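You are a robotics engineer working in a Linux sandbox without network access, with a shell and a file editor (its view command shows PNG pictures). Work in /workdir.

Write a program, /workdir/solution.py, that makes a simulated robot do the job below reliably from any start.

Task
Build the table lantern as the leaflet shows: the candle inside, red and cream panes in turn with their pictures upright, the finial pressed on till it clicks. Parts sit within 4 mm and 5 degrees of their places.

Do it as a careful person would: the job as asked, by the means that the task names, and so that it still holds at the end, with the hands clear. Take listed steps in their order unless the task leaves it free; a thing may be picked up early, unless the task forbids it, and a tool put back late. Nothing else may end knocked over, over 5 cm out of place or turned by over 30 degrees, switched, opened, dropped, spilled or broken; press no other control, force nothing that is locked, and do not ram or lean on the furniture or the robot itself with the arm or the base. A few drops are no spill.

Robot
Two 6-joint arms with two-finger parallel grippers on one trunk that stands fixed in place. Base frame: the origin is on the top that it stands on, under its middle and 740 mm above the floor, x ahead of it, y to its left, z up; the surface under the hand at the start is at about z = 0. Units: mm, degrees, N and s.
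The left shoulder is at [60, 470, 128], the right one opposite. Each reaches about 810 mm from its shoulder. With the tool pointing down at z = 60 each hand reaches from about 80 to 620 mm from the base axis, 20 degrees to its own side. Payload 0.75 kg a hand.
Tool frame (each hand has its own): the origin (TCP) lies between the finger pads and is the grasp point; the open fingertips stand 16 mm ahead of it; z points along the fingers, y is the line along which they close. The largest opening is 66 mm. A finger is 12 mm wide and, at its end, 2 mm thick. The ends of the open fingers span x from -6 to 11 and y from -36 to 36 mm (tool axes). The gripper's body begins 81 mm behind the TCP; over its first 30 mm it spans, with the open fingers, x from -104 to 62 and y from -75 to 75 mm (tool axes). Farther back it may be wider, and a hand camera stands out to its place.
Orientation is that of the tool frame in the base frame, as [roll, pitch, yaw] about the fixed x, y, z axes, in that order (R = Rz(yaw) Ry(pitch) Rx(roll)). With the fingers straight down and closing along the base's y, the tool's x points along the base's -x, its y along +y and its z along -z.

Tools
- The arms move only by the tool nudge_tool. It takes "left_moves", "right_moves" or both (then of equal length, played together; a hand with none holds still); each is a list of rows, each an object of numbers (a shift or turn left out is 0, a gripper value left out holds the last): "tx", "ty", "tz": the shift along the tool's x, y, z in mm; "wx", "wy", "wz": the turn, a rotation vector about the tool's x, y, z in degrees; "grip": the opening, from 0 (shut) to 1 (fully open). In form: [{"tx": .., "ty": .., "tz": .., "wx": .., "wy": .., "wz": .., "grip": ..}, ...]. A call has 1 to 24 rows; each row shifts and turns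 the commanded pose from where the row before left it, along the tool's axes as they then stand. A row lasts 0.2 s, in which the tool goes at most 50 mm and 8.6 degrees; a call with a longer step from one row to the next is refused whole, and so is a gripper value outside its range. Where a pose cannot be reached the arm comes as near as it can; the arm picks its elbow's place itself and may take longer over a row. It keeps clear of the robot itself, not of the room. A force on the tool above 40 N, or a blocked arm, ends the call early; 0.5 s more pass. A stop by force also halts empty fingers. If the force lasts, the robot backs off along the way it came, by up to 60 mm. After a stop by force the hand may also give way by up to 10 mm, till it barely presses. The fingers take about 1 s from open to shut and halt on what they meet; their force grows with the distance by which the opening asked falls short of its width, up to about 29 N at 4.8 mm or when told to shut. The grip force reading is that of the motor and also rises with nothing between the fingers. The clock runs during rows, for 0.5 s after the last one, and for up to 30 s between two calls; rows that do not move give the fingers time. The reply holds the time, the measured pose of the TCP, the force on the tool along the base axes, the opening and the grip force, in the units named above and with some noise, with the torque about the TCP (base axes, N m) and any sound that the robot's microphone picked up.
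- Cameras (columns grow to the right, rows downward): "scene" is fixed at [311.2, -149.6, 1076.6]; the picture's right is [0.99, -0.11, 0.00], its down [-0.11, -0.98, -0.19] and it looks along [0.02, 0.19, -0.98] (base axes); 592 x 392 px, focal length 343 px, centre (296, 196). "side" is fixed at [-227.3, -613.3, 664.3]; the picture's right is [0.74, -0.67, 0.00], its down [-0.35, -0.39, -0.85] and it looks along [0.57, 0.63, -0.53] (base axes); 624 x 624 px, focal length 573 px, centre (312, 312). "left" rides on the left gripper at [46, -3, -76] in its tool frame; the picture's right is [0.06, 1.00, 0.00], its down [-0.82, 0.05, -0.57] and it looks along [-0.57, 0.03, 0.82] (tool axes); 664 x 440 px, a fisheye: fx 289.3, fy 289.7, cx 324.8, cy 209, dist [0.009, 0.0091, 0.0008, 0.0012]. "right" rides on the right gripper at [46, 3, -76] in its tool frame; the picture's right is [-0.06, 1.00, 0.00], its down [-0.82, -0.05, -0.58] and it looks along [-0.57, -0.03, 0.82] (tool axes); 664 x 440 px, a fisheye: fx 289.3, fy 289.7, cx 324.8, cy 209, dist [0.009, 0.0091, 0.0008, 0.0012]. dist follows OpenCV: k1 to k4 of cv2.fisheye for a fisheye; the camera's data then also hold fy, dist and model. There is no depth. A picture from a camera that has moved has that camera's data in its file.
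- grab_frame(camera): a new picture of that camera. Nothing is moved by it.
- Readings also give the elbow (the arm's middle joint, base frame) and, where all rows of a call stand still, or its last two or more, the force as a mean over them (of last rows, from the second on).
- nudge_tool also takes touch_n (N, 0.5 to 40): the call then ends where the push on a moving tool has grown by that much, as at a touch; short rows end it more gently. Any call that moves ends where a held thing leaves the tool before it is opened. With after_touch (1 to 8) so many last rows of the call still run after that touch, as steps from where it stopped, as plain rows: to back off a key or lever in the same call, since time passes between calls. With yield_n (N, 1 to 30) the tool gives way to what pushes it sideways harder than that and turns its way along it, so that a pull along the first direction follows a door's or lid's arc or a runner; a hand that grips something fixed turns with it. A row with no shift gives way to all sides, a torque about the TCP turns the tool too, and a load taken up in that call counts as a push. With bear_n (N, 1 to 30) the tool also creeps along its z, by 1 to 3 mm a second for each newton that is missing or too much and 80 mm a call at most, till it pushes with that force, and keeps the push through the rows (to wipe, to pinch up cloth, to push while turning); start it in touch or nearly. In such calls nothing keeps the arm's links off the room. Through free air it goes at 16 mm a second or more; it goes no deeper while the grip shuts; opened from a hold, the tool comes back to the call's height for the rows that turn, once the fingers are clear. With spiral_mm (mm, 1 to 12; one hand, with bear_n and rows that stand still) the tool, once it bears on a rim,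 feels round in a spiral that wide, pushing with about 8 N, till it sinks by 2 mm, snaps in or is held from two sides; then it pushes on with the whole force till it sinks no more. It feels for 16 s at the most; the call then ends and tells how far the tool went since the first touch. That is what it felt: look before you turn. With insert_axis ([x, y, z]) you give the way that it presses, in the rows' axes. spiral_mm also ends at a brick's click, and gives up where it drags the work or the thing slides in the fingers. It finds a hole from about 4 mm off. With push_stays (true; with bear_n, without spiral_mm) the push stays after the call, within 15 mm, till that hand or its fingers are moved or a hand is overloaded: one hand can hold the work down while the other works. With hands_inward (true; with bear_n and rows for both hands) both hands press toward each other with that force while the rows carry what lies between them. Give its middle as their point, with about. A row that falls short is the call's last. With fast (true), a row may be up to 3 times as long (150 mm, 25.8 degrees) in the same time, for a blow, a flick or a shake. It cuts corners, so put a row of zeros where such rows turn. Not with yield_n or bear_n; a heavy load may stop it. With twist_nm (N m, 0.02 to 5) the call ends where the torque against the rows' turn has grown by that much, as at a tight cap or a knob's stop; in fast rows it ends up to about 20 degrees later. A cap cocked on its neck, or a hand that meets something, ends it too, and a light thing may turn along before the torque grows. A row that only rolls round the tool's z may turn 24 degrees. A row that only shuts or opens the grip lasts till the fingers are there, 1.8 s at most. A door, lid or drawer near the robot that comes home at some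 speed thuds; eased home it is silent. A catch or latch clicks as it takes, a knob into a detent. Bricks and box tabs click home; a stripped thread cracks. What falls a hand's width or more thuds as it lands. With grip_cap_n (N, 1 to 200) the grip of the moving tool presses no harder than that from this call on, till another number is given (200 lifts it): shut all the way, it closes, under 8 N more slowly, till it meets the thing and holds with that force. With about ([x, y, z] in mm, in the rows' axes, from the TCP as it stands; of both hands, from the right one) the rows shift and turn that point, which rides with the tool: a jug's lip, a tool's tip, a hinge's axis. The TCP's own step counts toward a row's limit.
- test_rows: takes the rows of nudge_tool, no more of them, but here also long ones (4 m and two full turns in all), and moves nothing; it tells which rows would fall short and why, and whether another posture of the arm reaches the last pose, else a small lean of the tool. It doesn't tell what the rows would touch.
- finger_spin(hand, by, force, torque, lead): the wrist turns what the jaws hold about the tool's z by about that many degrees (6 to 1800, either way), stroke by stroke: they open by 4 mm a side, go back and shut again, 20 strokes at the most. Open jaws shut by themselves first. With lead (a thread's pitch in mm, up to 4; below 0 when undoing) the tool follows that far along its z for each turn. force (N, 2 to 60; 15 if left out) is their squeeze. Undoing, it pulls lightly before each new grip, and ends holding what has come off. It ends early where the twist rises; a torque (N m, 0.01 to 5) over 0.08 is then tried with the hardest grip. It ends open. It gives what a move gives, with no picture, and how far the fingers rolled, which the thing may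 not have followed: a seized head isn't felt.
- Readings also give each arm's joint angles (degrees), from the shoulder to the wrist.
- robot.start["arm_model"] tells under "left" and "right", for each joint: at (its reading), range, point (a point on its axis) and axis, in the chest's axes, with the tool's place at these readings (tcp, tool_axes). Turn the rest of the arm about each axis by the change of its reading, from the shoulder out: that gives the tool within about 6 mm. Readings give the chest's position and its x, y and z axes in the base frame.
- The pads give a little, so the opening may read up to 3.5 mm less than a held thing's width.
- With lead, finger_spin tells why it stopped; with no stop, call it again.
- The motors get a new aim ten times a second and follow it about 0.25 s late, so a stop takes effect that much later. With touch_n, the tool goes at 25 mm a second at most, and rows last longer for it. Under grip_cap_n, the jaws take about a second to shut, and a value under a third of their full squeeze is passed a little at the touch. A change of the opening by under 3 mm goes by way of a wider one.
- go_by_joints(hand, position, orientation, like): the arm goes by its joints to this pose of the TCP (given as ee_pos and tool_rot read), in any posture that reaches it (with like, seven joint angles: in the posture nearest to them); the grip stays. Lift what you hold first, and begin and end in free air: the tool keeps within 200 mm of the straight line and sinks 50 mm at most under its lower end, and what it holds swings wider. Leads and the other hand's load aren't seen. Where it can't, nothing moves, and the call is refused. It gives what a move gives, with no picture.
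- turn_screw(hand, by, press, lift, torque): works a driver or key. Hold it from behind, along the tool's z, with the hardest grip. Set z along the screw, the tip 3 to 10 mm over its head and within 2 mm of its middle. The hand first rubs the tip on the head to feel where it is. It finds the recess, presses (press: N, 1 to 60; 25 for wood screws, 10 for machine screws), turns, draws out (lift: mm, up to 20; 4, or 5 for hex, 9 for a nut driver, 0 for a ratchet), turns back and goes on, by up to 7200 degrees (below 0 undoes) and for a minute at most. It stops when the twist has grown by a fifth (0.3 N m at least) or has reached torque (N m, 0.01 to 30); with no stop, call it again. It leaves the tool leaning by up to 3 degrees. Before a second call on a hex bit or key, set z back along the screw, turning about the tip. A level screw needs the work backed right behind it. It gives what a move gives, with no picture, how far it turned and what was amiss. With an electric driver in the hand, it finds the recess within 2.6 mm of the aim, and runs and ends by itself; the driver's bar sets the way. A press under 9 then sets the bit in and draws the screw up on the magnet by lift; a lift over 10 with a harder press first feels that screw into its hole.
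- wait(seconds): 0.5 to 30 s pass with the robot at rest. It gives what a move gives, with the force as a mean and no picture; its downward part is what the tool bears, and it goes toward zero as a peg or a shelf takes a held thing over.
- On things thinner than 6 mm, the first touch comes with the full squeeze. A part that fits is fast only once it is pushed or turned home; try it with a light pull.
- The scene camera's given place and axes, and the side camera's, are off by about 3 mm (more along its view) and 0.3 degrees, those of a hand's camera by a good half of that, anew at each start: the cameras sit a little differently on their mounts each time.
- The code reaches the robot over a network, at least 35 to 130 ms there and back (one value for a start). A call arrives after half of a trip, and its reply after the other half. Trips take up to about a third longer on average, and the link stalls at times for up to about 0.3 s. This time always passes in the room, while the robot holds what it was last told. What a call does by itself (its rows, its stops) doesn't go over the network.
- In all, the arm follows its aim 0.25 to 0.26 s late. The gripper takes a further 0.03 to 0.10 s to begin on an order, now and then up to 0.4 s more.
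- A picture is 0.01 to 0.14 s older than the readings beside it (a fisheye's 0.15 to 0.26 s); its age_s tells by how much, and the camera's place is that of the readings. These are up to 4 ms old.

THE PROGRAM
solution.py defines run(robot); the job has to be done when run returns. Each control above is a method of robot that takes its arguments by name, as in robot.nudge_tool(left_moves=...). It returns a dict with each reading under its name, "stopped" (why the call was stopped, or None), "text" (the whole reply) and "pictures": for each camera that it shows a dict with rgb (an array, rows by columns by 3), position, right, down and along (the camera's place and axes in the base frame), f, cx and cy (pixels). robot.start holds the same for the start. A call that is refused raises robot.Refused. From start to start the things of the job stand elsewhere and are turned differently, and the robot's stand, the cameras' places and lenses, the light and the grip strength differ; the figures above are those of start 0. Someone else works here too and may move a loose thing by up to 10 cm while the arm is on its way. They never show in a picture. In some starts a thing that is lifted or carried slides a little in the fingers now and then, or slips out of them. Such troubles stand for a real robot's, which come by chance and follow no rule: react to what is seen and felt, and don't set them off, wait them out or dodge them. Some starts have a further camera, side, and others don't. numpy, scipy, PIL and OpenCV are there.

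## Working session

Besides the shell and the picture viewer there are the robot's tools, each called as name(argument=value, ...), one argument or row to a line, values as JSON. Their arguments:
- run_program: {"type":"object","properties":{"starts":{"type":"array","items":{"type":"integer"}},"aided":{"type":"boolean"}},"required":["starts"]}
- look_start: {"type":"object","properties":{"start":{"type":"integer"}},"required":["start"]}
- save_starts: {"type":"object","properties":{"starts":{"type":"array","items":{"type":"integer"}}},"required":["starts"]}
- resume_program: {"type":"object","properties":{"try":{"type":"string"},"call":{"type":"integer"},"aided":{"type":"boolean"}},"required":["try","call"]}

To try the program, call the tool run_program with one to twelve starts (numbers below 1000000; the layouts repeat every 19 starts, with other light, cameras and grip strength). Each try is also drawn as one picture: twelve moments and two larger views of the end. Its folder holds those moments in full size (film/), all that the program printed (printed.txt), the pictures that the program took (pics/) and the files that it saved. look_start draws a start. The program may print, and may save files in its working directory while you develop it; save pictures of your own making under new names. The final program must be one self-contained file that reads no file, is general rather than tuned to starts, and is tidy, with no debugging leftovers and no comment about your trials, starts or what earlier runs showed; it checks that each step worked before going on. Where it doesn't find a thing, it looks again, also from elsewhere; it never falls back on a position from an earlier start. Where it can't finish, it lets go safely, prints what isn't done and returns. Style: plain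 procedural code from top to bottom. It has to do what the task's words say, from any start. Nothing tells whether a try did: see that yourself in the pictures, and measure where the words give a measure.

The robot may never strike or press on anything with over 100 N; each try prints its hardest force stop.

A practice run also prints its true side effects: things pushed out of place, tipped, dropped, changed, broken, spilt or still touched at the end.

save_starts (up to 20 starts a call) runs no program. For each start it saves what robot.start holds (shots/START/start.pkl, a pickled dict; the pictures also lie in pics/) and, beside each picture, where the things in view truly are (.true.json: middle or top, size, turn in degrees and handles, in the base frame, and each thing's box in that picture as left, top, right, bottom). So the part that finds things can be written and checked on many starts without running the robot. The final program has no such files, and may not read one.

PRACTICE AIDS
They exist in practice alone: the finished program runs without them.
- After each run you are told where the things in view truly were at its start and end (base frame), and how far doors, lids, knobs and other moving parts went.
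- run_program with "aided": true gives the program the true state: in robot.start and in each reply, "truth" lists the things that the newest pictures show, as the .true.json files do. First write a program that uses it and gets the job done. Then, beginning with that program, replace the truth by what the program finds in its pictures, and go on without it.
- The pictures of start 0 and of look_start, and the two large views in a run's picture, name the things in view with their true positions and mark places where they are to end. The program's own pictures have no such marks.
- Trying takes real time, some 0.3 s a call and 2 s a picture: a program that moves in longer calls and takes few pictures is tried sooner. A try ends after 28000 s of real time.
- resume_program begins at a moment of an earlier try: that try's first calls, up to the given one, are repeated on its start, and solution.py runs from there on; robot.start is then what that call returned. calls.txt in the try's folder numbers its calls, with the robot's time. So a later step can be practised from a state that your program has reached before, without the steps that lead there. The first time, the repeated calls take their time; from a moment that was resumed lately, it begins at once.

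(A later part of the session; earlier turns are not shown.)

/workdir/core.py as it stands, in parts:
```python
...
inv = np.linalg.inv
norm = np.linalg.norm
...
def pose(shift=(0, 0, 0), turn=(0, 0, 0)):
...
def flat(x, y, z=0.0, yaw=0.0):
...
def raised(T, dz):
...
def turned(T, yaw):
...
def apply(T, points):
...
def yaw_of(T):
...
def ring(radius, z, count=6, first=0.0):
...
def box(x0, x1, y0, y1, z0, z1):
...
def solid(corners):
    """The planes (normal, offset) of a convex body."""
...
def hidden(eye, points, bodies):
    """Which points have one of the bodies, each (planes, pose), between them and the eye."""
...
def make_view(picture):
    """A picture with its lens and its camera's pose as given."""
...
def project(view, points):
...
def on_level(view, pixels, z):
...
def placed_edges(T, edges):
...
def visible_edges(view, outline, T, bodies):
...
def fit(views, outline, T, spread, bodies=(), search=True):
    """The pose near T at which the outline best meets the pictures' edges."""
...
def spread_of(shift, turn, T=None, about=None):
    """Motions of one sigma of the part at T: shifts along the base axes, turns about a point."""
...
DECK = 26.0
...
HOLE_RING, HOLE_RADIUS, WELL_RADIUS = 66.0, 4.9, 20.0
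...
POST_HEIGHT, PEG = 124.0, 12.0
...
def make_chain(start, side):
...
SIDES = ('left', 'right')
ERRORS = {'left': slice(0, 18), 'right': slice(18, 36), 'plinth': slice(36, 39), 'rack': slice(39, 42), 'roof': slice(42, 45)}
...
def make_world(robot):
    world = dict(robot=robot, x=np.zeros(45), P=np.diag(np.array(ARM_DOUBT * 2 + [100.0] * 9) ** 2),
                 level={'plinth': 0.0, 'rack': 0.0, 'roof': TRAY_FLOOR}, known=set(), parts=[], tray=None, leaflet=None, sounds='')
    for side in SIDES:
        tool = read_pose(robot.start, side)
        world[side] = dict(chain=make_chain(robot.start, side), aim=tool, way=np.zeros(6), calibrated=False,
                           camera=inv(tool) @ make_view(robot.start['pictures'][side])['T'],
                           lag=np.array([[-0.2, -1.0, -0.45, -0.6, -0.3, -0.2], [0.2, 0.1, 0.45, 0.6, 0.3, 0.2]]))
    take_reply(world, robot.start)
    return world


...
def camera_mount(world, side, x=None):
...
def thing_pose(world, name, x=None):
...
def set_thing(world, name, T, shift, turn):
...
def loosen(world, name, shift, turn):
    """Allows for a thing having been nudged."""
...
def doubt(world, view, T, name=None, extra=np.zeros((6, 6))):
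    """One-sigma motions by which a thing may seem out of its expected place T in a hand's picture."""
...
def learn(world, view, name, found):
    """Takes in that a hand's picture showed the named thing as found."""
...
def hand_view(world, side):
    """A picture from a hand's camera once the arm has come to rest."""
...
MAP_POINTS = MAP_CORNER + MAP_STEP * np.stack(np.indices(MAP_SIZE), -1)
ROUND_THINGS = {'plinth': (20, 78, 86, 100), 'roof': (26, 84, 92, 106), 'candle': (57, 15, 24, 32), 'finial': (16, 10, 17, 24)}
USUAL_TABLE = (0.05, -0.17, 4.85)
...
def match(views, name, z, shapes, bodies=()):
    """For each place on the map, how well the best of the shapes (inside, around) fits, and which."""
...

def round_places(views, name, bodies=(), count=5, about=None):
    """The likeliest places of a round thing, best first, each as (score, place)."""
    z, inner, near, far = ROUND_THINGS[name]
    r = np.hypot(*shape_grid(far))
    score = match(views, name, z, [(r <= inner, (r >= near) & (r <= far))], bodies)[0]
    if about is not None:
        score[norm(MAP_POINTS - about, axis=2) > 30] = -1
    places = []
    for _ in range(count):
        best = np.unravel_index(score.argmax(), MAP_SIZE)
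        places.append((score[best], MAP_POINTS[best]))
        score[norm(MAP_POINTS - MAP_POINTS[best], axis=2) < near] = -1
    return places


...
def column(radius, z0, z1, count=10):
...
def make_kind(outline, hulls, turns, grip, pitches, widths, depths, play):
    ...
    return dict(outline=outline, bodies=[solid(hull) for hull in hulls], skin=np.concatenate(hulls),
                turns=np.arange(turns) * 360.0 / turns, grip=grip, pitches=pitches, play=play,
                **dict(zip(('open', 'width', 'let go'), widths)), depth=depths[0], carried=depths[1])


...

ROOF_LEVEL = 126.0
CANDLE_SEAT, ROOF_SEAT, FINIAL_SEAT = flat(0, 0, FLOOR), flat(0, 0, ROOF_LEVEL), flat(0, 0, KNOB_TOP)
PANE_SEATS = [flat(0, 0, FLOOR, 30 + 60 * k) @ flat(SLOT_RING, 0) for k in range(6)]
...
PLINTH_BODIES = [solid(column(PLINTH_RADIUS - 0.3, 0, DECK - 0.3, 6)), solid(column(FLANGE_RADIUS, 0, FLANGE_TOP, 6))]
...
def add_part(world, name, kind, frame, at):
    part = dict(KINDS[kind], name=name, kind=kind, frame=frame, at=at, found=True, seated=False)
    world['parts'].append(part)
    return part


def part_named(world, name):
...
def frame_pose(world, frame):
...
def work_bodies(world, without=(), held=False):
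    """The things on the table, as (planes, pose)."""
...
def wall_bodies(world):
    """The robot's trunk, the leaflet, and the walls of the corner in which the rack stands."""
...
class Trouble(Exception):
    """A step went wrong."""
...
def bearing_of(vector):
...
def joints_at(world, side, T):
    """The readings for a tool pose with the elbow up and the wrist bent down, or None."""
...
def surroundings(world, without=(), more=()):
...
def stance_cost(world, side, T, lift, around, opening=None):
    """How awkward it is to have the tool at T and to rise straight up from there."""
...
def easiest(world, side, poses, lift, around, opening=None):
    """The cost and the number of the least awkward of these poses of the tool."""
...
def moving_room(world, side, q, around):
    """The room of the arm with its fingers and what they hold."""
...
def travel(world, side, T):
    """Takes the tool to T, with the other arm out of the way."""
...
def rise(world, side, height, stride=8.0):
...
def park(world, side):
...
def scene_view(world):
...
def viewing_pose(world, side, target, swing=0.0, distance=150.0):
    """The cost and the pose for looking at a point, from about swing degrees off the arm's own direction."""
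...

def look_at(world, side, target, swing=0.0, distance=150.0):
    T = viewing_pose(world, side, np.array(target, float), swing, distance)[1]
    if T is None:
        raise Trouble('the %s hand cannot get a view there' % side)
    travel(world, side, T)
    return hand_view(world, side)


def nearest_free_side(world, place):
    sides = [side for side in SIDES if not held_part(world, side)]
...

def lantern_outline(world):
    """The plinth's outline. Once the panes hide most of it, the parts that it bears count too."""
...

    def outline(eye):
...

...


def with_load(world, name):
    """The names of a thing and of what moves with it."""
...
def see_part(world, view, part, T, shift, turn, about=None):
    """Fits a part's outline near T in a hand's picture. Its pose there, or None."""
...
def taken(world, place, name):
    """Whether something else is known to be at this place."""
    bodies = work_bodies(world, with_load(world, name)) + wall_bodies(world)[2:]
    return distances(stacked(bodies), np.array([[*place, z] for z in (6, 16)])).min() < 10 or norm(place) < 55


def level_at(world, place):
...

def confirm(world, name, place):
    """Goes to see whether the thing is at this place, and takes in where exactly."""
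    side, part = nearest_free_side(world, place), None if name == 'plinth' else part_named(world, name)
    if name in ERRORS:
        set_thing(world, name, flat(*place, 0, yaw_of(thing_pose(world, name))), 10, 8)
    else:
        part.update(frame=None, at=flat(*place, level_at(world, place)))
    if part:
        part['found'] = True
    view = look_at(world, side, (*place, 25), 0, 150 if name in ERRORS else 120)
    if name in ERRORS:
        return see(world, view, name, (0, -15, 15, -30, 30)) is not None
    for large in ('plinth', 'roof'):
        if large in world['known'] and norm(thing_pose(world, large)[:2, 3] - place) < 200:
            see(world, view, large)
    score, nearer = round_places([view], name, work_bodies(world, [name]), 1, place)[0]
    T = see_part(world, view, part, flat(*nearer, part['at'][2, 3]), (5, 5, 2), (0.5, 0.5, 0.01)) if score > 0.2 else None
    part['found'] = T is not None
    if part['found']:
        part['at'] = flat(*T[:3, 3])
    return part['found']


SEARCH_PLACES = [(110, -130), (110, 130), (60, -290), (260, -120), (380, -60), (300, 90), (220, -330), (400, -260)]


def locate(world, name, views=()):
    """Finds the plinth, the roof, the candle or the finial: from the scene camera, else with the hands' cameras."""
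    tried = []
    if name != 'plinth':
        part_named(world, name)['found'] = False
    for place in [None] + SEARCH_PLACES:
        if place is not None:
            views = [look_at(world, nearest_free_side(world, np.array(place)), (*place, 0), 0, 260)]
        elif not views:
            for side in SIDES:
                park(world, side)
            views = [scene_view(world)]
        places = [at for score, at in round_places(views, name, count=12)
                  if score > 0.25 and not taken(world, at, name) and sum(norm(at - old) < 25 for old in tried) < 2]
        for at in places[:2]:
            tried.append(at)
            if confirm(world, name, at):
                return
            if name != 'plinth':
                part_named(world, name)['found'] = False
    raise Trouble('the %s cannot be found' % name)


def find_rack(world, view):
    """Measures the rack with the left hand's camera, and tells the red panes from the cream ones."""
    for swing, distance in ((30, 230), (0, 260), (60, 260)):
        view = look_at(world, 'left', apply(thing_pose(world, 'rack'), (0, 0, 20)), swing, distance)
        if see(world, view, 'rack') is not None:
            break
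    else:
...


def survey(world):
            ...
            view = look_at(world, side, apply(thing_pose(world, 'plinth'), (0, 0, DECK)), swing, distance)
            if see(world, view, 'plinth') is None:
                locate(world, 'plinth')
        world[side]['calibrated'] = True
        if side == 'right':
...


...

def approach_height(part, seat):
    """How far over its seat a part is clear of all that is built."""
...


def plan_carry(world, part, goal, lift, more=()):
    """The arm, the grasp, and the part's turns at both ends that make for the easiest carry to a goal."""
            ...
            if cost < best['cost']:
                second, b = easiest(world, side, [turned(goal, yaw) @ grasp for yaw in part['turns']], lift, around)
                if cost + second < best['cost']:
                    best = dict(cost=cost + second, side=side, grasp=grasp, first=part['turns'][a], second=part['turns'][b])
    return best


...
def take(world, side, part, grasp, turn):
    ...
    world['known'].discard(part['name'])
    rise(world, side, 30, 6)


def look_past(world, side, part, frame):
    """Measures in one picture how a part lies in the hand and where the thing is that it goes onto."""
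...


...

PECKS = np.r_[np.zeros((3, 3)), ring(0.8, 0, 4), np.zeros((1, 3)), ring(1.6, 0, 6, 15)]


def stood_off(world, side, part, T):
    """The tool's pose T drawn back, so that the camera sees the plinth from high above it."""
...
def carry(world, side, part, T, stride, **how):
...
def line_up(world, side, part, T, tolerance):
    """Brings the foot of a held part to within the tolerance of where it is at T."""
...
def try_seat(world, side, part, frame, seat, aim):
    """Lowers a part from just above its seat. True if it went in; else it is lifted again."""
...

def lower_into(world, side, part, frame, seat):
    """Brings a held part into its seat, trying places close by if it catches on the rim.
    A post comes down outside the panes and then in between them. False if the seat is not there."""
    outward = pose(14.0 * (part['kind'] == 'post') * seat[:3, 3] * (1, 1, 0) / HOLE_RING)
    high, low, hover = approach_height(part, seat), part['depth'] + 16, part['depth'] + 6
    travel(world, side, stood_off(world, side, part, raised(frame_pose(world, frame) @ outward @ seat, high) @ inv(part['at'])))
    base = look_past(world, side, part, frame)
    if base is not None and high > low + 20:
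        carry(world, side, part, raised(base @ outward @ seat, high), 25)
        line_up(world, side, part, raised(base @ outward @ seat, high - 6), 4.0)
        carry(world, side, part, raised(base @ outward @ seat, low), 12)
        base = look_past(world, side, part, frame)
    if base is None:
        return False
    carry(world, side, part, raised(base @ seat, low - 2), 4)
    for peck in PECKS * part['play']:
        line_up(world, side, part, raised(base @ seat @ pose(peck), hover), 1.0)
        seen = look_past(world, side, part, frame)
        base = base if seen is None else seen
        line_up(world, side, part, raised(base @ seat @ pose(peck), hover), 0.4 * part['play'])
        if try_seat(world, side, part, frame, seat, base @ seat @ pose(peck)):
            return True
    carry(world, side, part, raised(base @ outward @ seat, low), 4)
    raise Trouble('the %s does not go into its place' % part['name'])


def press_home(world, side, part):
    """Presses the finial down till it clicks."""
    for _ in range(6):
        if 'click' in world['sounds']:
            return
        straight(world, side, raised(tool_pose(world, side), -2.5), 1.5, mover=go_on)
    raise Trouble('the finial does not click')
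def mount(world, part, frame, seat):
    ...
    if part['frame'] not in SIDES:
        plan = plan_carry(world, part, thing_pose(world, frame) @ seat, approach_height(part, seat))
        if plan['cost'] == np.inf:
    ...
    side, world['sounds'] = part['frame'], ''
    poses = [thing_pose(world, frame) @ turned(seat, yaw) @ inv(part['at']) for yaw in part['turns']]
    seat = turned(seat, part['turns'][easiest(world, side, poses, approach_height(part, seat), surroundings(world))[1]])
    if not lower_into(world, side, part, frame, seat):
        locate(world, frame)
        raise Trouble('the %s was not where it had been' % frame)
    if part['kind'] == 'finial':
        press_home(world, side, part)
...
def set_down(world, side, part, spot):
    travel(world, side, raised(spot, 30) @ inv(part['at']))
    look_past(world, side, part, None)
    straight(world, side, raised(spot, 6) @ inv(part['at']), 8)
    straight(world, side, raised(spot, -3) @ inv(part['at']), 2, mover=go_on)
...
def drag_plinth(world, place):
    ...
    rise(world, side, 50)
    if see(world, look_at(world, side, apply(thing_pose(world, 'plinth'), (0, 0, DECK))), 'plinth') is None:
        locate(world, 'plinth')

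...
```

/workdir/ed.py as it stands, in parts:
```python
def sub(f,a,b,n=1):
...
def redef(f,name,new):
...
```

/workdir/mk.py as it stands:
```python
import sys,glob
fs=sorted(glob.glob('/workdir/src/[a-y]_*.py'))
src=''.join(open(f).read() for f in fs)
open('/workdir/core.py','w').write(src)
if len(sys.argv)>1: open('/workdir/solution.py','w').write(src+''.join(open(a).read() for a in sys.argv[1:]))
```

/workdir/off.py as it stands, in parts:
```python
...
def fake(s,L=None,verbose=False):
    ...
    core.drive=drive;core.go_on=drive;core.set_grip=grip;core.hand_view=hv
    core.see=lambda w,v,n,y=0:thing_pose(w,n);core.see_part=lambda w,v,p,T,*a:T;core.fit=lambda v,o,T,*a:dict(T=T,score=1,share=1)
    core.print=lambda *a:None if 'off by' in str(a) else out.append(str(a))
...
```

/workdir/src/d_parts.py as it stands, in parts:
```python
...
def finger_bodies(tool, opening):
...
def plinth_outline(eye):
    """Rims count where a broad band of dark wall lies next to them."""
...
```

```bash
cd /workdir && cat > f4.py <<'EOF'
from ed import *
# --- kinds
sub('h',"""turns=np.arange(turns) * 360.0 / turns, grip=grip,""","""turns=np.arange(turns) * 360.0 / turns, grip=grip,""")
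sub('h',"""ROOF_LEVEL = 126.0
""","""POST_TURNS = np.r_[0, np.arange(75, 286, 15)]
SWAYING_BODIES = {'candle': solid(column(19.5, 0, 57, 16)), 'post': solid(column(7.5, PEG, POST_HEIGHT)),
                  'pane': solid(np.r_[box(-2.6, 2.6, -24.8, 24.8, 16, 17), box(-6.5, 6.5, -25.8, 25.8, 113, 114)])}

ROOF_LEVEL = 126.0
""")
sub('f',"""        world[side] = dict(chain=make_chain(robot.start, side), aim=tool, way=np.zeros(6), calibrated=False,
                           camera=inv(tool) @ make_view(robot.start['pictures'][side])['T'],
""","""        lens = dict(make_view(robot.start['pictures'][side]), side=side)
        world[side] = dict(chain=make_chain(robot.start, side), aim=tool, way=np.zeros(6), calibrated=False,
                           lens=lens, camera=inv(tool) @ lens['T'],
""")
redef('j','lantern_outline','''
def lantern_outline(world, with_parts=False):
    """The plinth's outline where the parts on it leave it in view. As they may lean, their own edges
    count only if asked for, and then those that move least."""
    parts = [part for part in world['parts'] if part['frame'] == 'plinth' and part['found']]
    cover = [(SWAYING_BODIES[part['kind']], part['at']) for part in parts] + [(PLINTH_BODIES[0], np.eye(4))]

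    def outline(eye):
        edges = plinth_outline(eye)
        edges = [edges[~hidden(eye, edges[:, :3], cover[:-1])]]
        for k, part in enumerate(parts if with_parts else ()):
            more = part['outline'](apply(inv(part['at']), eye))
            more = placed_edges(part['at'], more[(more[:, 2] > 60) == (part['kind'] != 'pane')][::3])
            edges.append(more[~hidden(eye, more[:, :3], cover[:k] + cover[k + 1:])])
        return np.concatenate(edges)

    return outline
''')
redef('j','see','''
def outline_in(world, view, name, bodies):
    if name != 'plinth':
        return rack_outline if name == 'rack' else roof_outline
    return lantern_outline(world, len(visible_edges(view, lantern_outline(world), thing_pose(world, name), bodies)) < 35)


def see(world, view, name, yaws=(0,)):
    """Fits a large thing's outline in a hand's picture and learns from it. Its pose there, or None."""
    T, bodies = thing_pose(world, name), work_bodies(world, with_load(world, name), held=True)
    outline, spread = outline_in(world, view, name, bodies), 1.5 * doubt(world, view, T, name)
    found = max((fit([view], outline, turned(T, yaw), spread, bodies) for yaw in yaws), key=lambda r: r['score'])
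    share, count = (0.65, 40) if norm(spread[:3], axis=1).max() > 5 else (0.5, 15)
    if found['share'] < share or found['count'] < count:
        return None
    if len(yaws) > 1:
        found['T'] = turned(found['T'], -60 * round(yaw_of(inv(T) @ found['T']) / 60))
        world['x'][ERRORS[name]][2] = yaw_of(found['T'])
    learn(world, view, name, found)
    return found['T']


def see_held(world, view, part, fresh=False):
    """Measures how a part has slid and swung in the fingers. False if it does not show there."""
    spin = 1.0 if len(part['turns']) < 12 else 0.003
    slack = spread_of((0.6, 0.4, 1.5), (0.5, 1.1, spin), np.eye(4), np.add(part['grip'], (5, 0, -13)))
    fits = []
    for at, size in ((part['at'], 1), (part['grasped'], 4))[fresh:]:
        T = view['tool'] @ at
        fits.append(fit([view], part['outline'], T, size * np.kron(np.eye(2), T[:3, :3]) @ slack, work_bodies(world, [part['name']])))
    best = fits[-1] if fits[-1]['score'] > fits[0]['score'] + 0.05 else fits[0]
    if best['share'] > 0.55:
        part['at'] = inv(view['tool']) @ best['T']
    return best['share'] > 0.55
''')
redef('j','confirm','''
def confirm(world, name, place):
    """Goes to see whether the thing is at this place, and takes in where exactly."""
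    side, part = nearest_free_side(world, place), None if name == 'plinth' else part_named(world, name)
    if name in ERRORS:
        before = thing_pose(world, name)
        set_thing(world, name, flat(*place, 0, yaw_of(before)), 10, 8)
        if part and part['seated']:
            set_thing(world, 'plinth', thing_pose(world, name) @ inv(before) @ thing_pose(world, 'plinth'), 10, 8)
    else:
        part.update(frame=None, at=flat(*place, level_at(world, place)))
    if part:
        part['found'] = True
    if name in ERRORS:
        view = look_at(world, side, (*place, world['level'][name] + 25))
        return view is not None and see(world, view, name, (0, -15, 15, -30, 30)) is not None
    view = look_at(world, side, (*place, 25), 0, 120)
    if view is None:
        return False
    for large in ('plinth', 'roof'):
        if large in world['known'] and norm(thing_pose(world, large)[:2, 3] - place) < 200:
            see(world, view, large)
    score, nearer = round_places([view], name, work_bodies(world, [name]), 1, place)[0]
    T = see_part(world, view, part, flat(*nearer, part['at'][2, 3]), (5, 5, 2), (0.5, 0.5, 0.01)) if score > 0.2 else None
    if T is not None:
        part['at'] = flat(*T[:3, 3])
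    return T is not None
''')
redef('j','look_at','''
def look_at(world, side, target, swing=0.0, distance=150.0):
    """A picture of a point from a hand's camera, or None if the hand can get no view of it."""
    T = viewing_pose(world, side, np.array(target, float), swing, distance)[1]
    if T is None:
        return None
    travel(world, side, T)
    return hand_view(world, side)
''')
redef('j','locate','''
def locate(world, name, views=()):
    """Finds the plinth, the roof, the candle or the finial: from the scene camera, else with the hands' cameras."""
    tried, part = [], {} if name == 'plinth' else part_named(world, name)
    part['found'] = False
    last = [thing_pose(world, name)[:2, 3]] if name in world['known'] else []
    for place in [None] + SEARCH_PLACES:
        if place is not None:
            views = [look_at(world, nearest_free_side(world, np.array(place)), (*place, 0), 0, 260)]
        elif not views:
            for side in SIDES:
                park(world, side)
            views = [scene_view(world)]
        found = [] if None in views else round_places(views, name, count=12, level=world['level'].get(name, 0))
        places = [at for score, at in found
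                  if score > 0.25 and not taken(world, at, name) and sum(norm(at - old) < 25 for old in tried) < 2]
        for at in places[:2] + last * (place is None):
            tried.append(at)
            if confirm(world, name, at):
                return
            part['found'] = False
    raise Trouble('the %s cannot be found' % name)
''')
sub('g',"def round_places(views, name, bodies=(), count=5, about=None):","def round_places(views, name, bodies=(), count=5, about=None, level=0.0):")
sub('g',"score = match(views, name, z, [(r <= inner","score = match(views, name, level + z, [(r <= inner")
sub('g',"'roof': (26, 84","'roof': (21, 84")
sub('j',"""    bodies = work_bodies(world, with_load(world, name)) + wall_bodies(world)[2:]
""","""    built = name == 'roof' and part_named(world, name)['seated']
    bodies = work_bodies(world, with_load(world, name) + with_load(world, 'plinth') * built) + wall_bodies(world)[2:]
""")
sub('j',"""        if see(world, view, 'rack') is not None:
            break""","""        if view is not None and see(world, view, 'rack') is not None:
            break""")
sub('j',"""            if see(world, view, 'plinth') is None:
                locate(world, 'plinth')
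        world""","""            if view is not None and see(world, view, 'plinth') is None:
                locate(world, 'plinth')
        world""")
sub('j',"def find_rack(world, view):","def find_rack(world):")
sub('j',"    find_rack(world, view)\n","    find_rack(world)\n")
sub('k',"""    if see(world, look_at(world, side, apply(thing_pose(world, 'plinth'), (0, 0, DECK))), 'plinth') is None:
""","""    view = look_at(world, side, apply(thing_pose(world, 'plinth'), (0, 0, DECK)))
    if view is None or see(world, view, 'plinth') is None:
""")
# --- carrying
sub('k','''def approach_height(part, seat):''','''def seat_turns(part):
    """A post's hole is in view only from outside the panes, or straight through the gap between them."""
    return POST_TURNS if part['kind'] == 'post' else part['turns']


def outside_of(part, seat):
    """A post comes down outside the panes and then goes in between them."""
    return pose(16.0 * (part['kind'] == 'post') * seat[:3, 3] * (1, 1, 0) / HOLE_RING)


def approach_height(part, seat):''')
sub('k',"def plan_carry(world, part, goal, lift, more=()):","def plan_carry(world, part, goal, lift, more=()):")
sub('k',"[turned(goal, yaw) @ grasp for yaw in part['turns']]","[turned(goal, yaw) @ grasp for yaw in seat_turns(part)]")
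sub('k',"second=part['turns'][b])","second=seat_turns(part)[b])")
sub('k',"""    rise(world, side, 30, 6)
""","""    rise(world, side, 30, 6)
    rise(world, side, 30)
    see_held(world, hand_view(world, side), part, fresh=True)
""")
redef('k','look_past','''
def look_past(world, side, part, frame, doubts=((0.2, 0.1),)):
    """Measures in one picture how a part lies in the hand and where the thing is that it goes onto."""
    view = hand_view(world, side)
    see_held(world, view, part)
    if part['kind'] == 'roof':
        return frame_pose(world, frame)
    for shift, turn in doubts:
        loosen(world, frame, shift, turn)
        base = see(world, view, frame)
        if base is not None:
            return base
    return None
''')
redef('k','stood_off','''
def sight_from(world, side, part, frame, T):
    """How well the hand's camera, with the tool at T, would see past the part that it holds."""
    view = dict(world[side]['lens'], T=T @ camera_mount(world, side), blocks=finger_bodies(T, part['width']))
    held = [(body, T @ part['at']) for body in part['bodies']]
    outline = lantern_outline(world) if frame == 'plinth' else outline_in(world, view, frame, ())
    count = len(visible_edges(view, outline, thing_pose(world, frame), held + work_bodies(world, with_load(world, frame))))
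    behind_foot = on_level(view, project(view, apply(T @ part['at'], ring(10, 0))), 0.0)
    dim = part['kind'] == 'post' and hidden(view['T'][:3, 3], behind_foot, work_bodies(world)).any()
    return min(count, 120) - 70 * dim


def stood_off(world, side, part, frame, T):
    """A pose of the tool beside T from which the camera has a good view."""
    if part['kind'] == 'roof':
        return T
    level, around, best = flat(0, 0, 0, bearing_of(-T[:3, 0])), surroundings(world), (-np.inf, T)
    for back, aside in [(back, aside) for back in (0, 45, 90, 135) for aside in (0, -55, 55, -110, 110)]:
        there = pose(apply(level, (-back, aside, 0))) @ T
        worth = sight_from(world, side, part, frame, there) - 0.12 * np.hypot(back, aside)
        if worth > best[0]:
            worth -= 8 * stance_cost(world, side, there, 0, around)
        if worth > best[0] and moving_room(world, side, joints_at(world, side, there), around) > 10:
            best = worth, there
    return best[1]
''')
redef('k','lower_into','''
def lower_into(world, side, part, frame, seat):
    """Brings a held part into its seat, trying places close by if it catches on the rim."""
    outside = outside_of(part, seat) @ seat
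    high, low, hover = approach_height(part, seat), part['depth'] + 16, part['depth'] + 6
    travel(world, side, stood_off(world, side, part, frame, raised(frame_pose(world, frame) @ outside, high) @ inv(part['at'])))
    base = look_past(world, side, part, frame, ((0.3, 0.15), (7, 4)))
    if base is None:
        locate(world, frame)
        raise Trouble('the %s was not where it had been' % frame)
    carry(world, side, part, raised(base @ outside, high), 25)
    line_up(world, side, part, raised(base @ outside, high - 6), 3.0)
    if high > low + 20:
        carry(world, side, part, raised(base @ outside, low), 12)
        base = look_past(world, side, part, frame)
        if base is not None:
            line_up(world, side, part, raised(base @ outside, low - 6), 1.0)
            carry(world, side, part, raised(base @ seat, low - 2), 4)
    for _ in range(2 if part['kind'] == 'post' else 4):
        peck = seat @ pose(part['play'] * PECKS[part['tries'] % len(PECKS)])
        if base is not None:
            line_up(world, side, part, raised(base @ peck, hover), 1.0)
            base = look_past(world, side, part, frame)
        if base is None:
            break
        line_up(world, side, part, raised(base @ peck, hover), 0.4 * part['play'])
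        part['tries'] += 1
        if try_seat(world, side, part, frame, seat, base @ peck):
            return
    carry(world, side, part, raised(frame_pose(world, frame) @ outside, low), 4)
    raise Trouble('the %s does not go into its place' % part['name'])
''')
sub('k',"PECKS = np.r_[np.zeros((3, 3)), ring(0.8, 0, 4), np.zeros((1, 3)), ring(1.6, 0, 6, 15)]","PECKS = np.r_[np.zeros((3, 3)), ring(0.8, 0, 4), np.zeros((1, 3)), ring(1.6, 0, 6, 15)]")
sub('h',"found=True, seated=False)","found=True, seated=False, tries=0)")
sub('k',"""    poses = [thing_pose(world, frame) @ turned(seat, yaw) @ inv(part['at']) for yaw in part['turns']]
    seat = turned(seat, part['turns'][easiest(world, side, poses, approach_height(part, seat), surroundings(world))[1]])
    if not lower_into(world, side, part, frame, seat):
        locate(world, frame)
        raise Trouble('the %s was not where it had been' % frame)
""","""    poses = [thing_pose(world, frame) @ outside_of(part, seat) @ turned(seat, yaw) @ inv(part['at']) for yaw in seat_turns(part)]
    seat = turned(seat, seat_turns(part)[easiest(world, side, poses, approach_height(part, seat), surroundings(world))[1]])
    lower_into(world, side, part, frame, seat)
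""")
sub('k',"plan = plan_carry(world, part, thing_pose(world, frame) @ seat, approach","plan = plan_carry(world, part, thing_pose(world, frame) @ outside_of(part, seat) @ seat, approach")
sub('k',"    look_past(world, side, part, None)\n","    see_held(world, hand_view(world, side), part)\n")
EOF
python3 f4.py; python3 mk.py exp/log.py; sed -i "s/core.see=lambda w,v,n,y=0/core.see_held=lambda *a,**k:True;core.see=lambda w,v,n,y=0/" off.py;  (python3 off.py 0 1 2 3 4 5 6 7 8 9 > o1.txt & python3 off.py 10 11 12 13 14 15 16 17 18 > o2.txt; wait; cat o1.txt o2.txt | sed 's/ pa[0-9.]*l20//g')
```

```text
0 fi0.3r10 drag[-102.   43.] ca0.0l10 po0.5l28 po0.9l28 po0.2l20 po0.2l20 po0.3l20 po0.3l20 ro0.0r10 fi0.2r10 cpu 22 sim 578
1 fi0.0r10 drag[-69.  24.] ca0.6r10 po0.5l28 po0.8l28 po0.2l20 po0.2l20 po0.3l20 po0.3l20 ro0.1r10 fi0.1r10 cpu 27 sim 588
2 ASIDE ca0.5r30 fi2.3r20 drag[-61.  -2.] ca0.0l10 po0.5l28 po0.9l28 po0.2l20 po0.2l20 po0.3l20 po0.4l20 ro0.3r20 fi2.3r20 cpu 19 sim 612
3 fi2.0r20 drag[-39.  19.] ca0.1r10 po0.8l28 po1.0l28 po0.2l20 po0.7l20 po1.5l28 po2.1l28 ro0.1r10 fi2.0r20 cpu 27 sim 623
4 fi0.5r20 drag[-72.   2.] ca0.0l10 po0.4l28 po0.3l20 po0.2l20 po0.2l20 po0.2l20 po0.2l20 ro0.3r20 fi0.6r20 cpu 20 sim 571
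5 fi0.1r10 drag[-32.  39.] ca0.1r10 po0.8l28 po0.9l28 po0.2l20 po0.4l20 po1.0l20 po0.8l20 ro0.0r10 fi0.1r10 cpu 33 sim 604
6 fi0.6r10 drag[-4. 12.] ca0.1r10 po0.7l28 po0.8l28 po0.3l20 po0.4l20 po1.0l20 po0.8l20 ro0.0r10 fi0.5r10 cpu 21 sim 600
7 fi1.4r10 drag[-2. 13.] ca0.7r20 po0.7l28 po0.4l20 po0.5l20 po1.0l28 po2.2l28 po1.4l28 ro0.1r10 fi1.4r10 cpu 31 sim 594
8 fi1.9r10 drag[-10.  29.] ca0.1r10 po0.7l28 po0.8l28 po0.4l20 po0.8l20 po1.7l28 po1.9l28 ro0.0r10 fi1.9r10 cpu 12 sim 605
9 fi1.6r20 drag[-22.  38.] ca0.0r10 po0.8l28 po0.9l28 po0.3l20 po1.0l28 po2.2l28 po1.4l28 ro0.1r10 fi2.7r30 cpu 8 sim 617
10 fiinf ASIDE fi0.1l10 drag[-110.   17.] ca0.3r10 po0.6l28 po0.9l28 po0.2l20 po0.2l20 po0.3l20 po0.3l20 ro0.1r10 fi0.0l10 cpu 26 sim 621
11 fi0.1r10 drag[0. 0.] ca0.0r10 po0.0l20 po0.2l20 po1.4l28 po0.2l20 po0.3l20 po0.4l20 ro0.0r10 fi0.1r10 cpu 29 sim 566
12 fiinf ASIDE fi0.0r10 drag[-61.  -2.] ca0.3r10 po0.6l28 po0.8l28 po0.2l20 po0.2l20 po0.3l20 po0.4l20 ro0.3r20 fi0.0l10 cpu 19 sim 617
13 fi0.6r10 drag[0. 0.] ca0.0l10 pa2.5l30 pa2.0l30 po0.9l28 po0.6l20 po0.6l20 po0.7l20 po1.4l28 po1.4l28 ro0.0r10 fi0.6r10 cpu 18 sim 580
14 fi0.1l10 drag[0. 0.] ca0.0r10 po0.1l20 po0.2l20 po0.4l20 po0.2l20 po0.3l20 po0.4l20 ro0.0r10 fi0.0l10 cpu 19 sim 566
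15 fi0.5r10 drag[0. 0.] ca0.9r10 po0.6l28 po0.6l20 po0.2l20 po0.4l20 po0.6l20 po0.7l20 ro0.3r10 fi0.6l10 cpu 24 sim 565
16 fi1.6r20 drag[-43.  -2.] ca0.0r10 po0.5l28 po0.9l28 po0.2l20 po0.2l20 po0.3l20 po0.4l20 ro0.4r20 fi1.6r20 cpu 23 sim 586
17 fi0.8r20 drag[0. 0.] ca0.1l10 po0.3l20 po0.5l20 po0.2l20 po1.3l28 po1.0l20 po0.8l20 ro0.0r10 fi0.8r10 cpu 22 sim 571
18 fi0.4r10 drag[-5. 36.] ca0.1r10 po0.6l28 po0.9l28 po0.2l20 po0.2l20 po0.3l20 po0.3l20 ro0.0r10 fi0.2r10 cpu 25 sim 591
```

run_program(
  starts=[14,2,5,7],
  aided=true,
)

```text
start 14: the program ran to its end; ended at 1079 s after 815 calls; force stops 0; side effects: ln finial is still touched; picture: runs/017_start14/film.png
truly, at the start (base frame, mm): lantern plinth middle [184.0, 33.0, 13.0], turned -25.0 degrees; battery candle middle [143.0, -148.0, 38.0], turned 14.0 degrees; lantern post middle [241.0, 422.0, 69.0], turned -90.0 degrees; red pane middle [346.0, 400.0, 62.0], turned -90.0 degrees; lantern post middle [241.0, 377.0, 69.0], turned -90.0 degrees; cream pane middle [436.0, 400.0, 62.0], turned -90.0 degrees; lantern post middle [241.0, 332.0, 69.0], turned -90.0 degrees; red pane middle [346.0, 310.0, 62.0], turned -90.0 degrees; lantern post middle [241.0, 287.0, 69.0], turned -90.0 degrees; cream pane middle [436.0, 310.0, 62.0], turned -90.0 degrees; lantern post middle [241.0, 242.0, 69.0], turned -90.0 degrees; red pane middle [346.0, 220.0, 62.0], turned -90.0 degrees; lantern post middle [241.0, 197.0, 69.0], turned -90.0 degrees; cream pane middle [436.0, 220.0, 62.0], turned -90.0 degrees; lantern roof middle [373.0, -230.0, 41.0], turned -90.0 degrees; brass finial middle [388.0, 76.0, 20.0], turned 88.0 degrees
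truly, at the end (base frame, mm): lantern plinth middle [184.0, 33.0, 13.0], turned -25.0 degrees; battery candle middle [184.0, 33.0, 48.0], turned 20.0 degrees; lantern post middle [179.0, 99.0, 76.0], turned -40.0 degrees; red pane middle [153.0, 78.0, 67.0], turned -145.0 degrees; lantern post middle [125.0, 62.0, 76.0], turned -56.0 degrees; cream pane middle [209.0, 85.0, 67.0], turned 154.0 degrees; lantern post middle [238.0, 71.0, 76.0], turned 169.0 degrees; red pane middle [241.0, 38.0, 67.0], turned -85.0 degrees; lantern post middle [130.0, -4.0, 76.0], turned 79.0 degrees; cream pane middle [128.0, 29.0, 67.0], turned 95.0 degrees; lantern post middle [244.0, 5.0, 76.0], turned -110.0 degrees; red pane middle [160.0, -18.0, 67.0], turned 155.0 degrees; lantern post middle [190.0, -33.0, 76.0], turned -115.0 degrees; cream pane middle [217.0, -14.0, 67.0], turned -146.0 degrees; lantern roof middle [277.0, 468.0, 224.0], turned 42.0 degrees; brass finial middle [279.0, 467.0, 266.0], turned 158.0 degrees
Not done: the roof cannot be found

start 2: the program ran to its end; ended at 584 s after 434 calls; force stops 0; side effects: ln post6 is still touched; picture: runs/017_start2/film.png
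truly, at the start (base frame, mm): lantern plinth middle [356.0, 37.0, 13.0], turned 84.0 degrees; battery candle middle [235.0, 111.0, 38.0], turned 91.0 degrees; lantern post middle [241.0, 422.0, 69.0], turned -90.0 degrees; red pane middle [346.0, 400.0, 62.0], turned -90.0 degrees; lantern post middle [241.0, 377.0, 69.0], turned -90.0 degrees; cream pane middle [436.0, 400.0, 62.0], turned -90.0 degrees; lantern post middle [241.0, 332.0, 69.0], turned -90.0 degrees; red pane middle [346.0, 310.0, 62.0], turned -90.0 degrees; lantern post middle [241.0, 287.0, 69.0], turned -90.0 degrees; cream pane middle [436.0, 310.0, 62.0], turned -90.0 degrees; lantern post middle [241.0, 242.0, 69.0], turned -90.0 degrees; red pane middle [346.0, 220.0, 62.0], turned -90.0 degrees; lantern post middle [241.0, 197.0, 69.0], turned -90.0 degrees; cream pane middle [436.0, 220.0, 62.0], turned -90.0 degrees; lantern roof middle [346.0, -262.0, 41.0], turned -98.0 degrees; brass finial middle [189.0, -346.0, 25.0], turned -125.0 degrees
truly, at the end (base frame, mm): lantern plinth middle [295.0, 40.0, 13.0], turned 88.0 degrees; battery candle middle [294.0, 40.0, 48.0], turned 104.0 degrees; lantern post middle [241.0, 422.0, 69.0], turned -90.0 degrees; red pane middle [238.0, 42.0, 67.0], turned -92.0 degrees; lantern post middle [241.0, 377.0, 69.0], turned -90.0 degrees; cream pane middle [268.0, 90.0, 67.0], turned -152.0 degrees; lantern post middle [241.0, 332.0, 69.0], turned -90.0 degrees; red pane middle [326.0, 90.0, 67.0], turned 148.0 degrees; lantern post middle [241.0, 287.0, 69.0], turned -90.0 degrees; cream pane middle [265.0, -9.0, 67.0], turned 148.0 degrees; lantern post middle [241.0, 242.0, 69.0], turned -90.0 degrees; red pane middle [322.0, -13.0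, 67.0], turned -152.0 degrees; lantern post middle [254.0, 465.0, 213.0], turned -32.0 degrees; cream pane middle [352.0, 38.0, 67.0], turned -92.0 degrees; lantern roof middle [346.0, -262.0, 41.0], turned -98.0 degrees; brass finial middle [189.0, -346.0, 25.0], turned -125.0 degrees
Not done: the post 1 does not go into its place

start 5: the program ran to its end; ended at 1194 s after 848 calls; force stops 0; side effects: ln finial is still touched; picture: runs/017_start5/film.png
truly, at the start (base frame, mm): lantern plinth middle [292.0, -24.0, 13.0], turned -98.0 degrees; battery candle middle [-4.0, -183.0, 38.0], turned 149.0 degrees; lantern post middle [191.0, 372.0, 69.0], turned -90.0 degrees; red pane middle [296.0, 350.0, 62.0], turned -90.0 degrees; lantern post middle [191.0, 327.0, 69.0], turned -90.0 degrees; cream pane middle [386.0, 350.0, 62.0], turned -90.0 degrees; lantern post middle [191.0, 282.0, 69.0], turned -90.0 degrees; red pane middle [296.0, 260.0, 62.0], turned -90.0 degrees; lantern post middle [191.0, 237.0, 69.0], turned -90.0 degrees; cream pane middle [386.0, 260.0, 62.0], turned -90.0 degrees; lantern post middle [191.0, 192.0, 69.0], turned -90.0 degrees; red pane middle [296.0, 170.0, 62.0], turned -90.0 degrees; lantern post middle [191.0, 147.0, 69.0], turned -90.0 degrees; cream pane middle [386.0, 170.0, 62.0], turned -90.0 degrees; lantern roof middle [323.0, -280.0, 41.0], turned -90.0 degrees; brass finial middle [71.0, -139.0, 20.0], turned 82.0 degrees
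truly, at the end (base frame, mm): lantern plinth middle [253.0, 29.0, 13.0], turned -101.0 degrees; battery candle middle [253.0, 29.0, 48.0], turned 169.0 degrees; lantern post middle [204.0, 73.0, 76.0], turned -26.0 degrees; red pane middle [197.0, 40.0, 67.0], turned 78.0 degrees; lantern post middle [266.0, 94.0, 76.0], turned 19.0 degrees; cream pane middle [235.0, 85.0, 67.0], turned -161.0 degrees; lantern post middle [191.0, 8.0, 76.0], turned 4.0 degrees; red pane middle [291.0, 72.0, 67.0], turned 139.0 degrees; lantern post middle [316.0, 51.0, 76.0], turned -176.0 degrees; cream pane middle [216.0, -14.0, 67.0], turned 139.0 degrees; lantern post middle [240.0, -36.0, 76.0], turned 139.0 degrees; red pane middle [272.0, -25.0, 67.0], turned -161.0 degrees; lantern post middle [303.0, -14.0, 76.0], turned -71.0 degrees; cream pane middle [309.0, 17.0, 67.0], turned -102.0 degrees; lantern roof middle [257.0, -472.0, 226.0], turned -106.0 degrees; brass finial middle [258.0, -472.0, 268.0], turned 21.0 degrees
Not done: the roof cannot be found

start 7: the program ran to its end; ended at 541 s after 388 calls; force stops 0; side effects: ln post6 is still touched; picture: runs/017_start7/film.png
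truly, at the start (base frame, mm): lantern plinth middle [252.0, -3.0, 13.0], turned 174.0 degrees; battery candle middle [53.0, -82.0, 38.0], turned 32.0 degrees; lantern post middle [141.0, 372.0, 69.0], turned -90.0 degrees; red pane middle [246.0, 350.0, 62.0], turned -90.0 degrees; lantern post middle [141.0, 327.0, 69.0], turned -90.0 degrees; cream pane middle [336.0, 350.0, 62.0], turned -90.0 degrees; lantern post middle [141.0, 282.0, 69.0], turned -90.0 degrees; red pane middle [246.0, 260.0, 62.0], turned -90.0 degrees; lantern post middle [141.0, 237.0, 69.0], turned -90.0 degrees; cream pane middle [336.0, 260.0, 62.0], turned -90.0 degrees; lantern post middle [141.0, 192.0, 69.0], turned -90.0 degrees; red pane middle [246.0, 170.0, 62.0], turned -90.0 degrees; lantern post middle [141.0, 147.0, 69.0], turned -90.0 degrees; cream pane middle [336.0, 170.0, 62.0], turned -90.0 degrees; lantern roof middle [273.0, -280.0, 41.0], turned -90.0 degrees; brass finial middle [20.0, -293.0, 20.0], turned -38.0 degrees
truly, at the end (base frame, mm): lantern plinth middle [254.0, 14.0, 13.0], turned 173.0 degrees; battery candle middle [253.0, 14.0, 48.0], turned 23.0 degrees; lantern post middle [141.0, 372.0, 69.0], turned -90.0 degrees; red pane middle [207.0, 50.0, 67.0], turned 53.0 degrees; lantern post middle [141.0, 327.0, 69.0], turned -90.0 degrees; cream pane middle [261.0, 71.0, 67.0], turned 173.0 degrees; lantern post middle [141.0, 282.0, 69.0], turned -90.0 degrees; red pane middle [308.0, 37.0, 67.0], turned 113.0 degrees; lantern post middle [141.0, 237.0, 69.0], turned -90.0 degrees; cream pane middle [201.0, -8.0, 67.0], turned 113.0 degrees; lantern post middle [141.0, 192.0, 69.0], turned -90.0 degrees; red pane middle [246.0, -45.0, 67.0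], turned 173.0 degrees; lantern post middle [237.0, 472.0, 210.0], turned 32.0 degrees; cream pane middle [299.0, -21.0, 67.0], turned -127.0 degrees; lantern roof middle [273.0, -280.0, 41.0], turned -90.0 degrees; brass finial middle [20.0, -293.0, 20.0], turned -38.0 degrees
Not done: the post 1 does not go into its place
```

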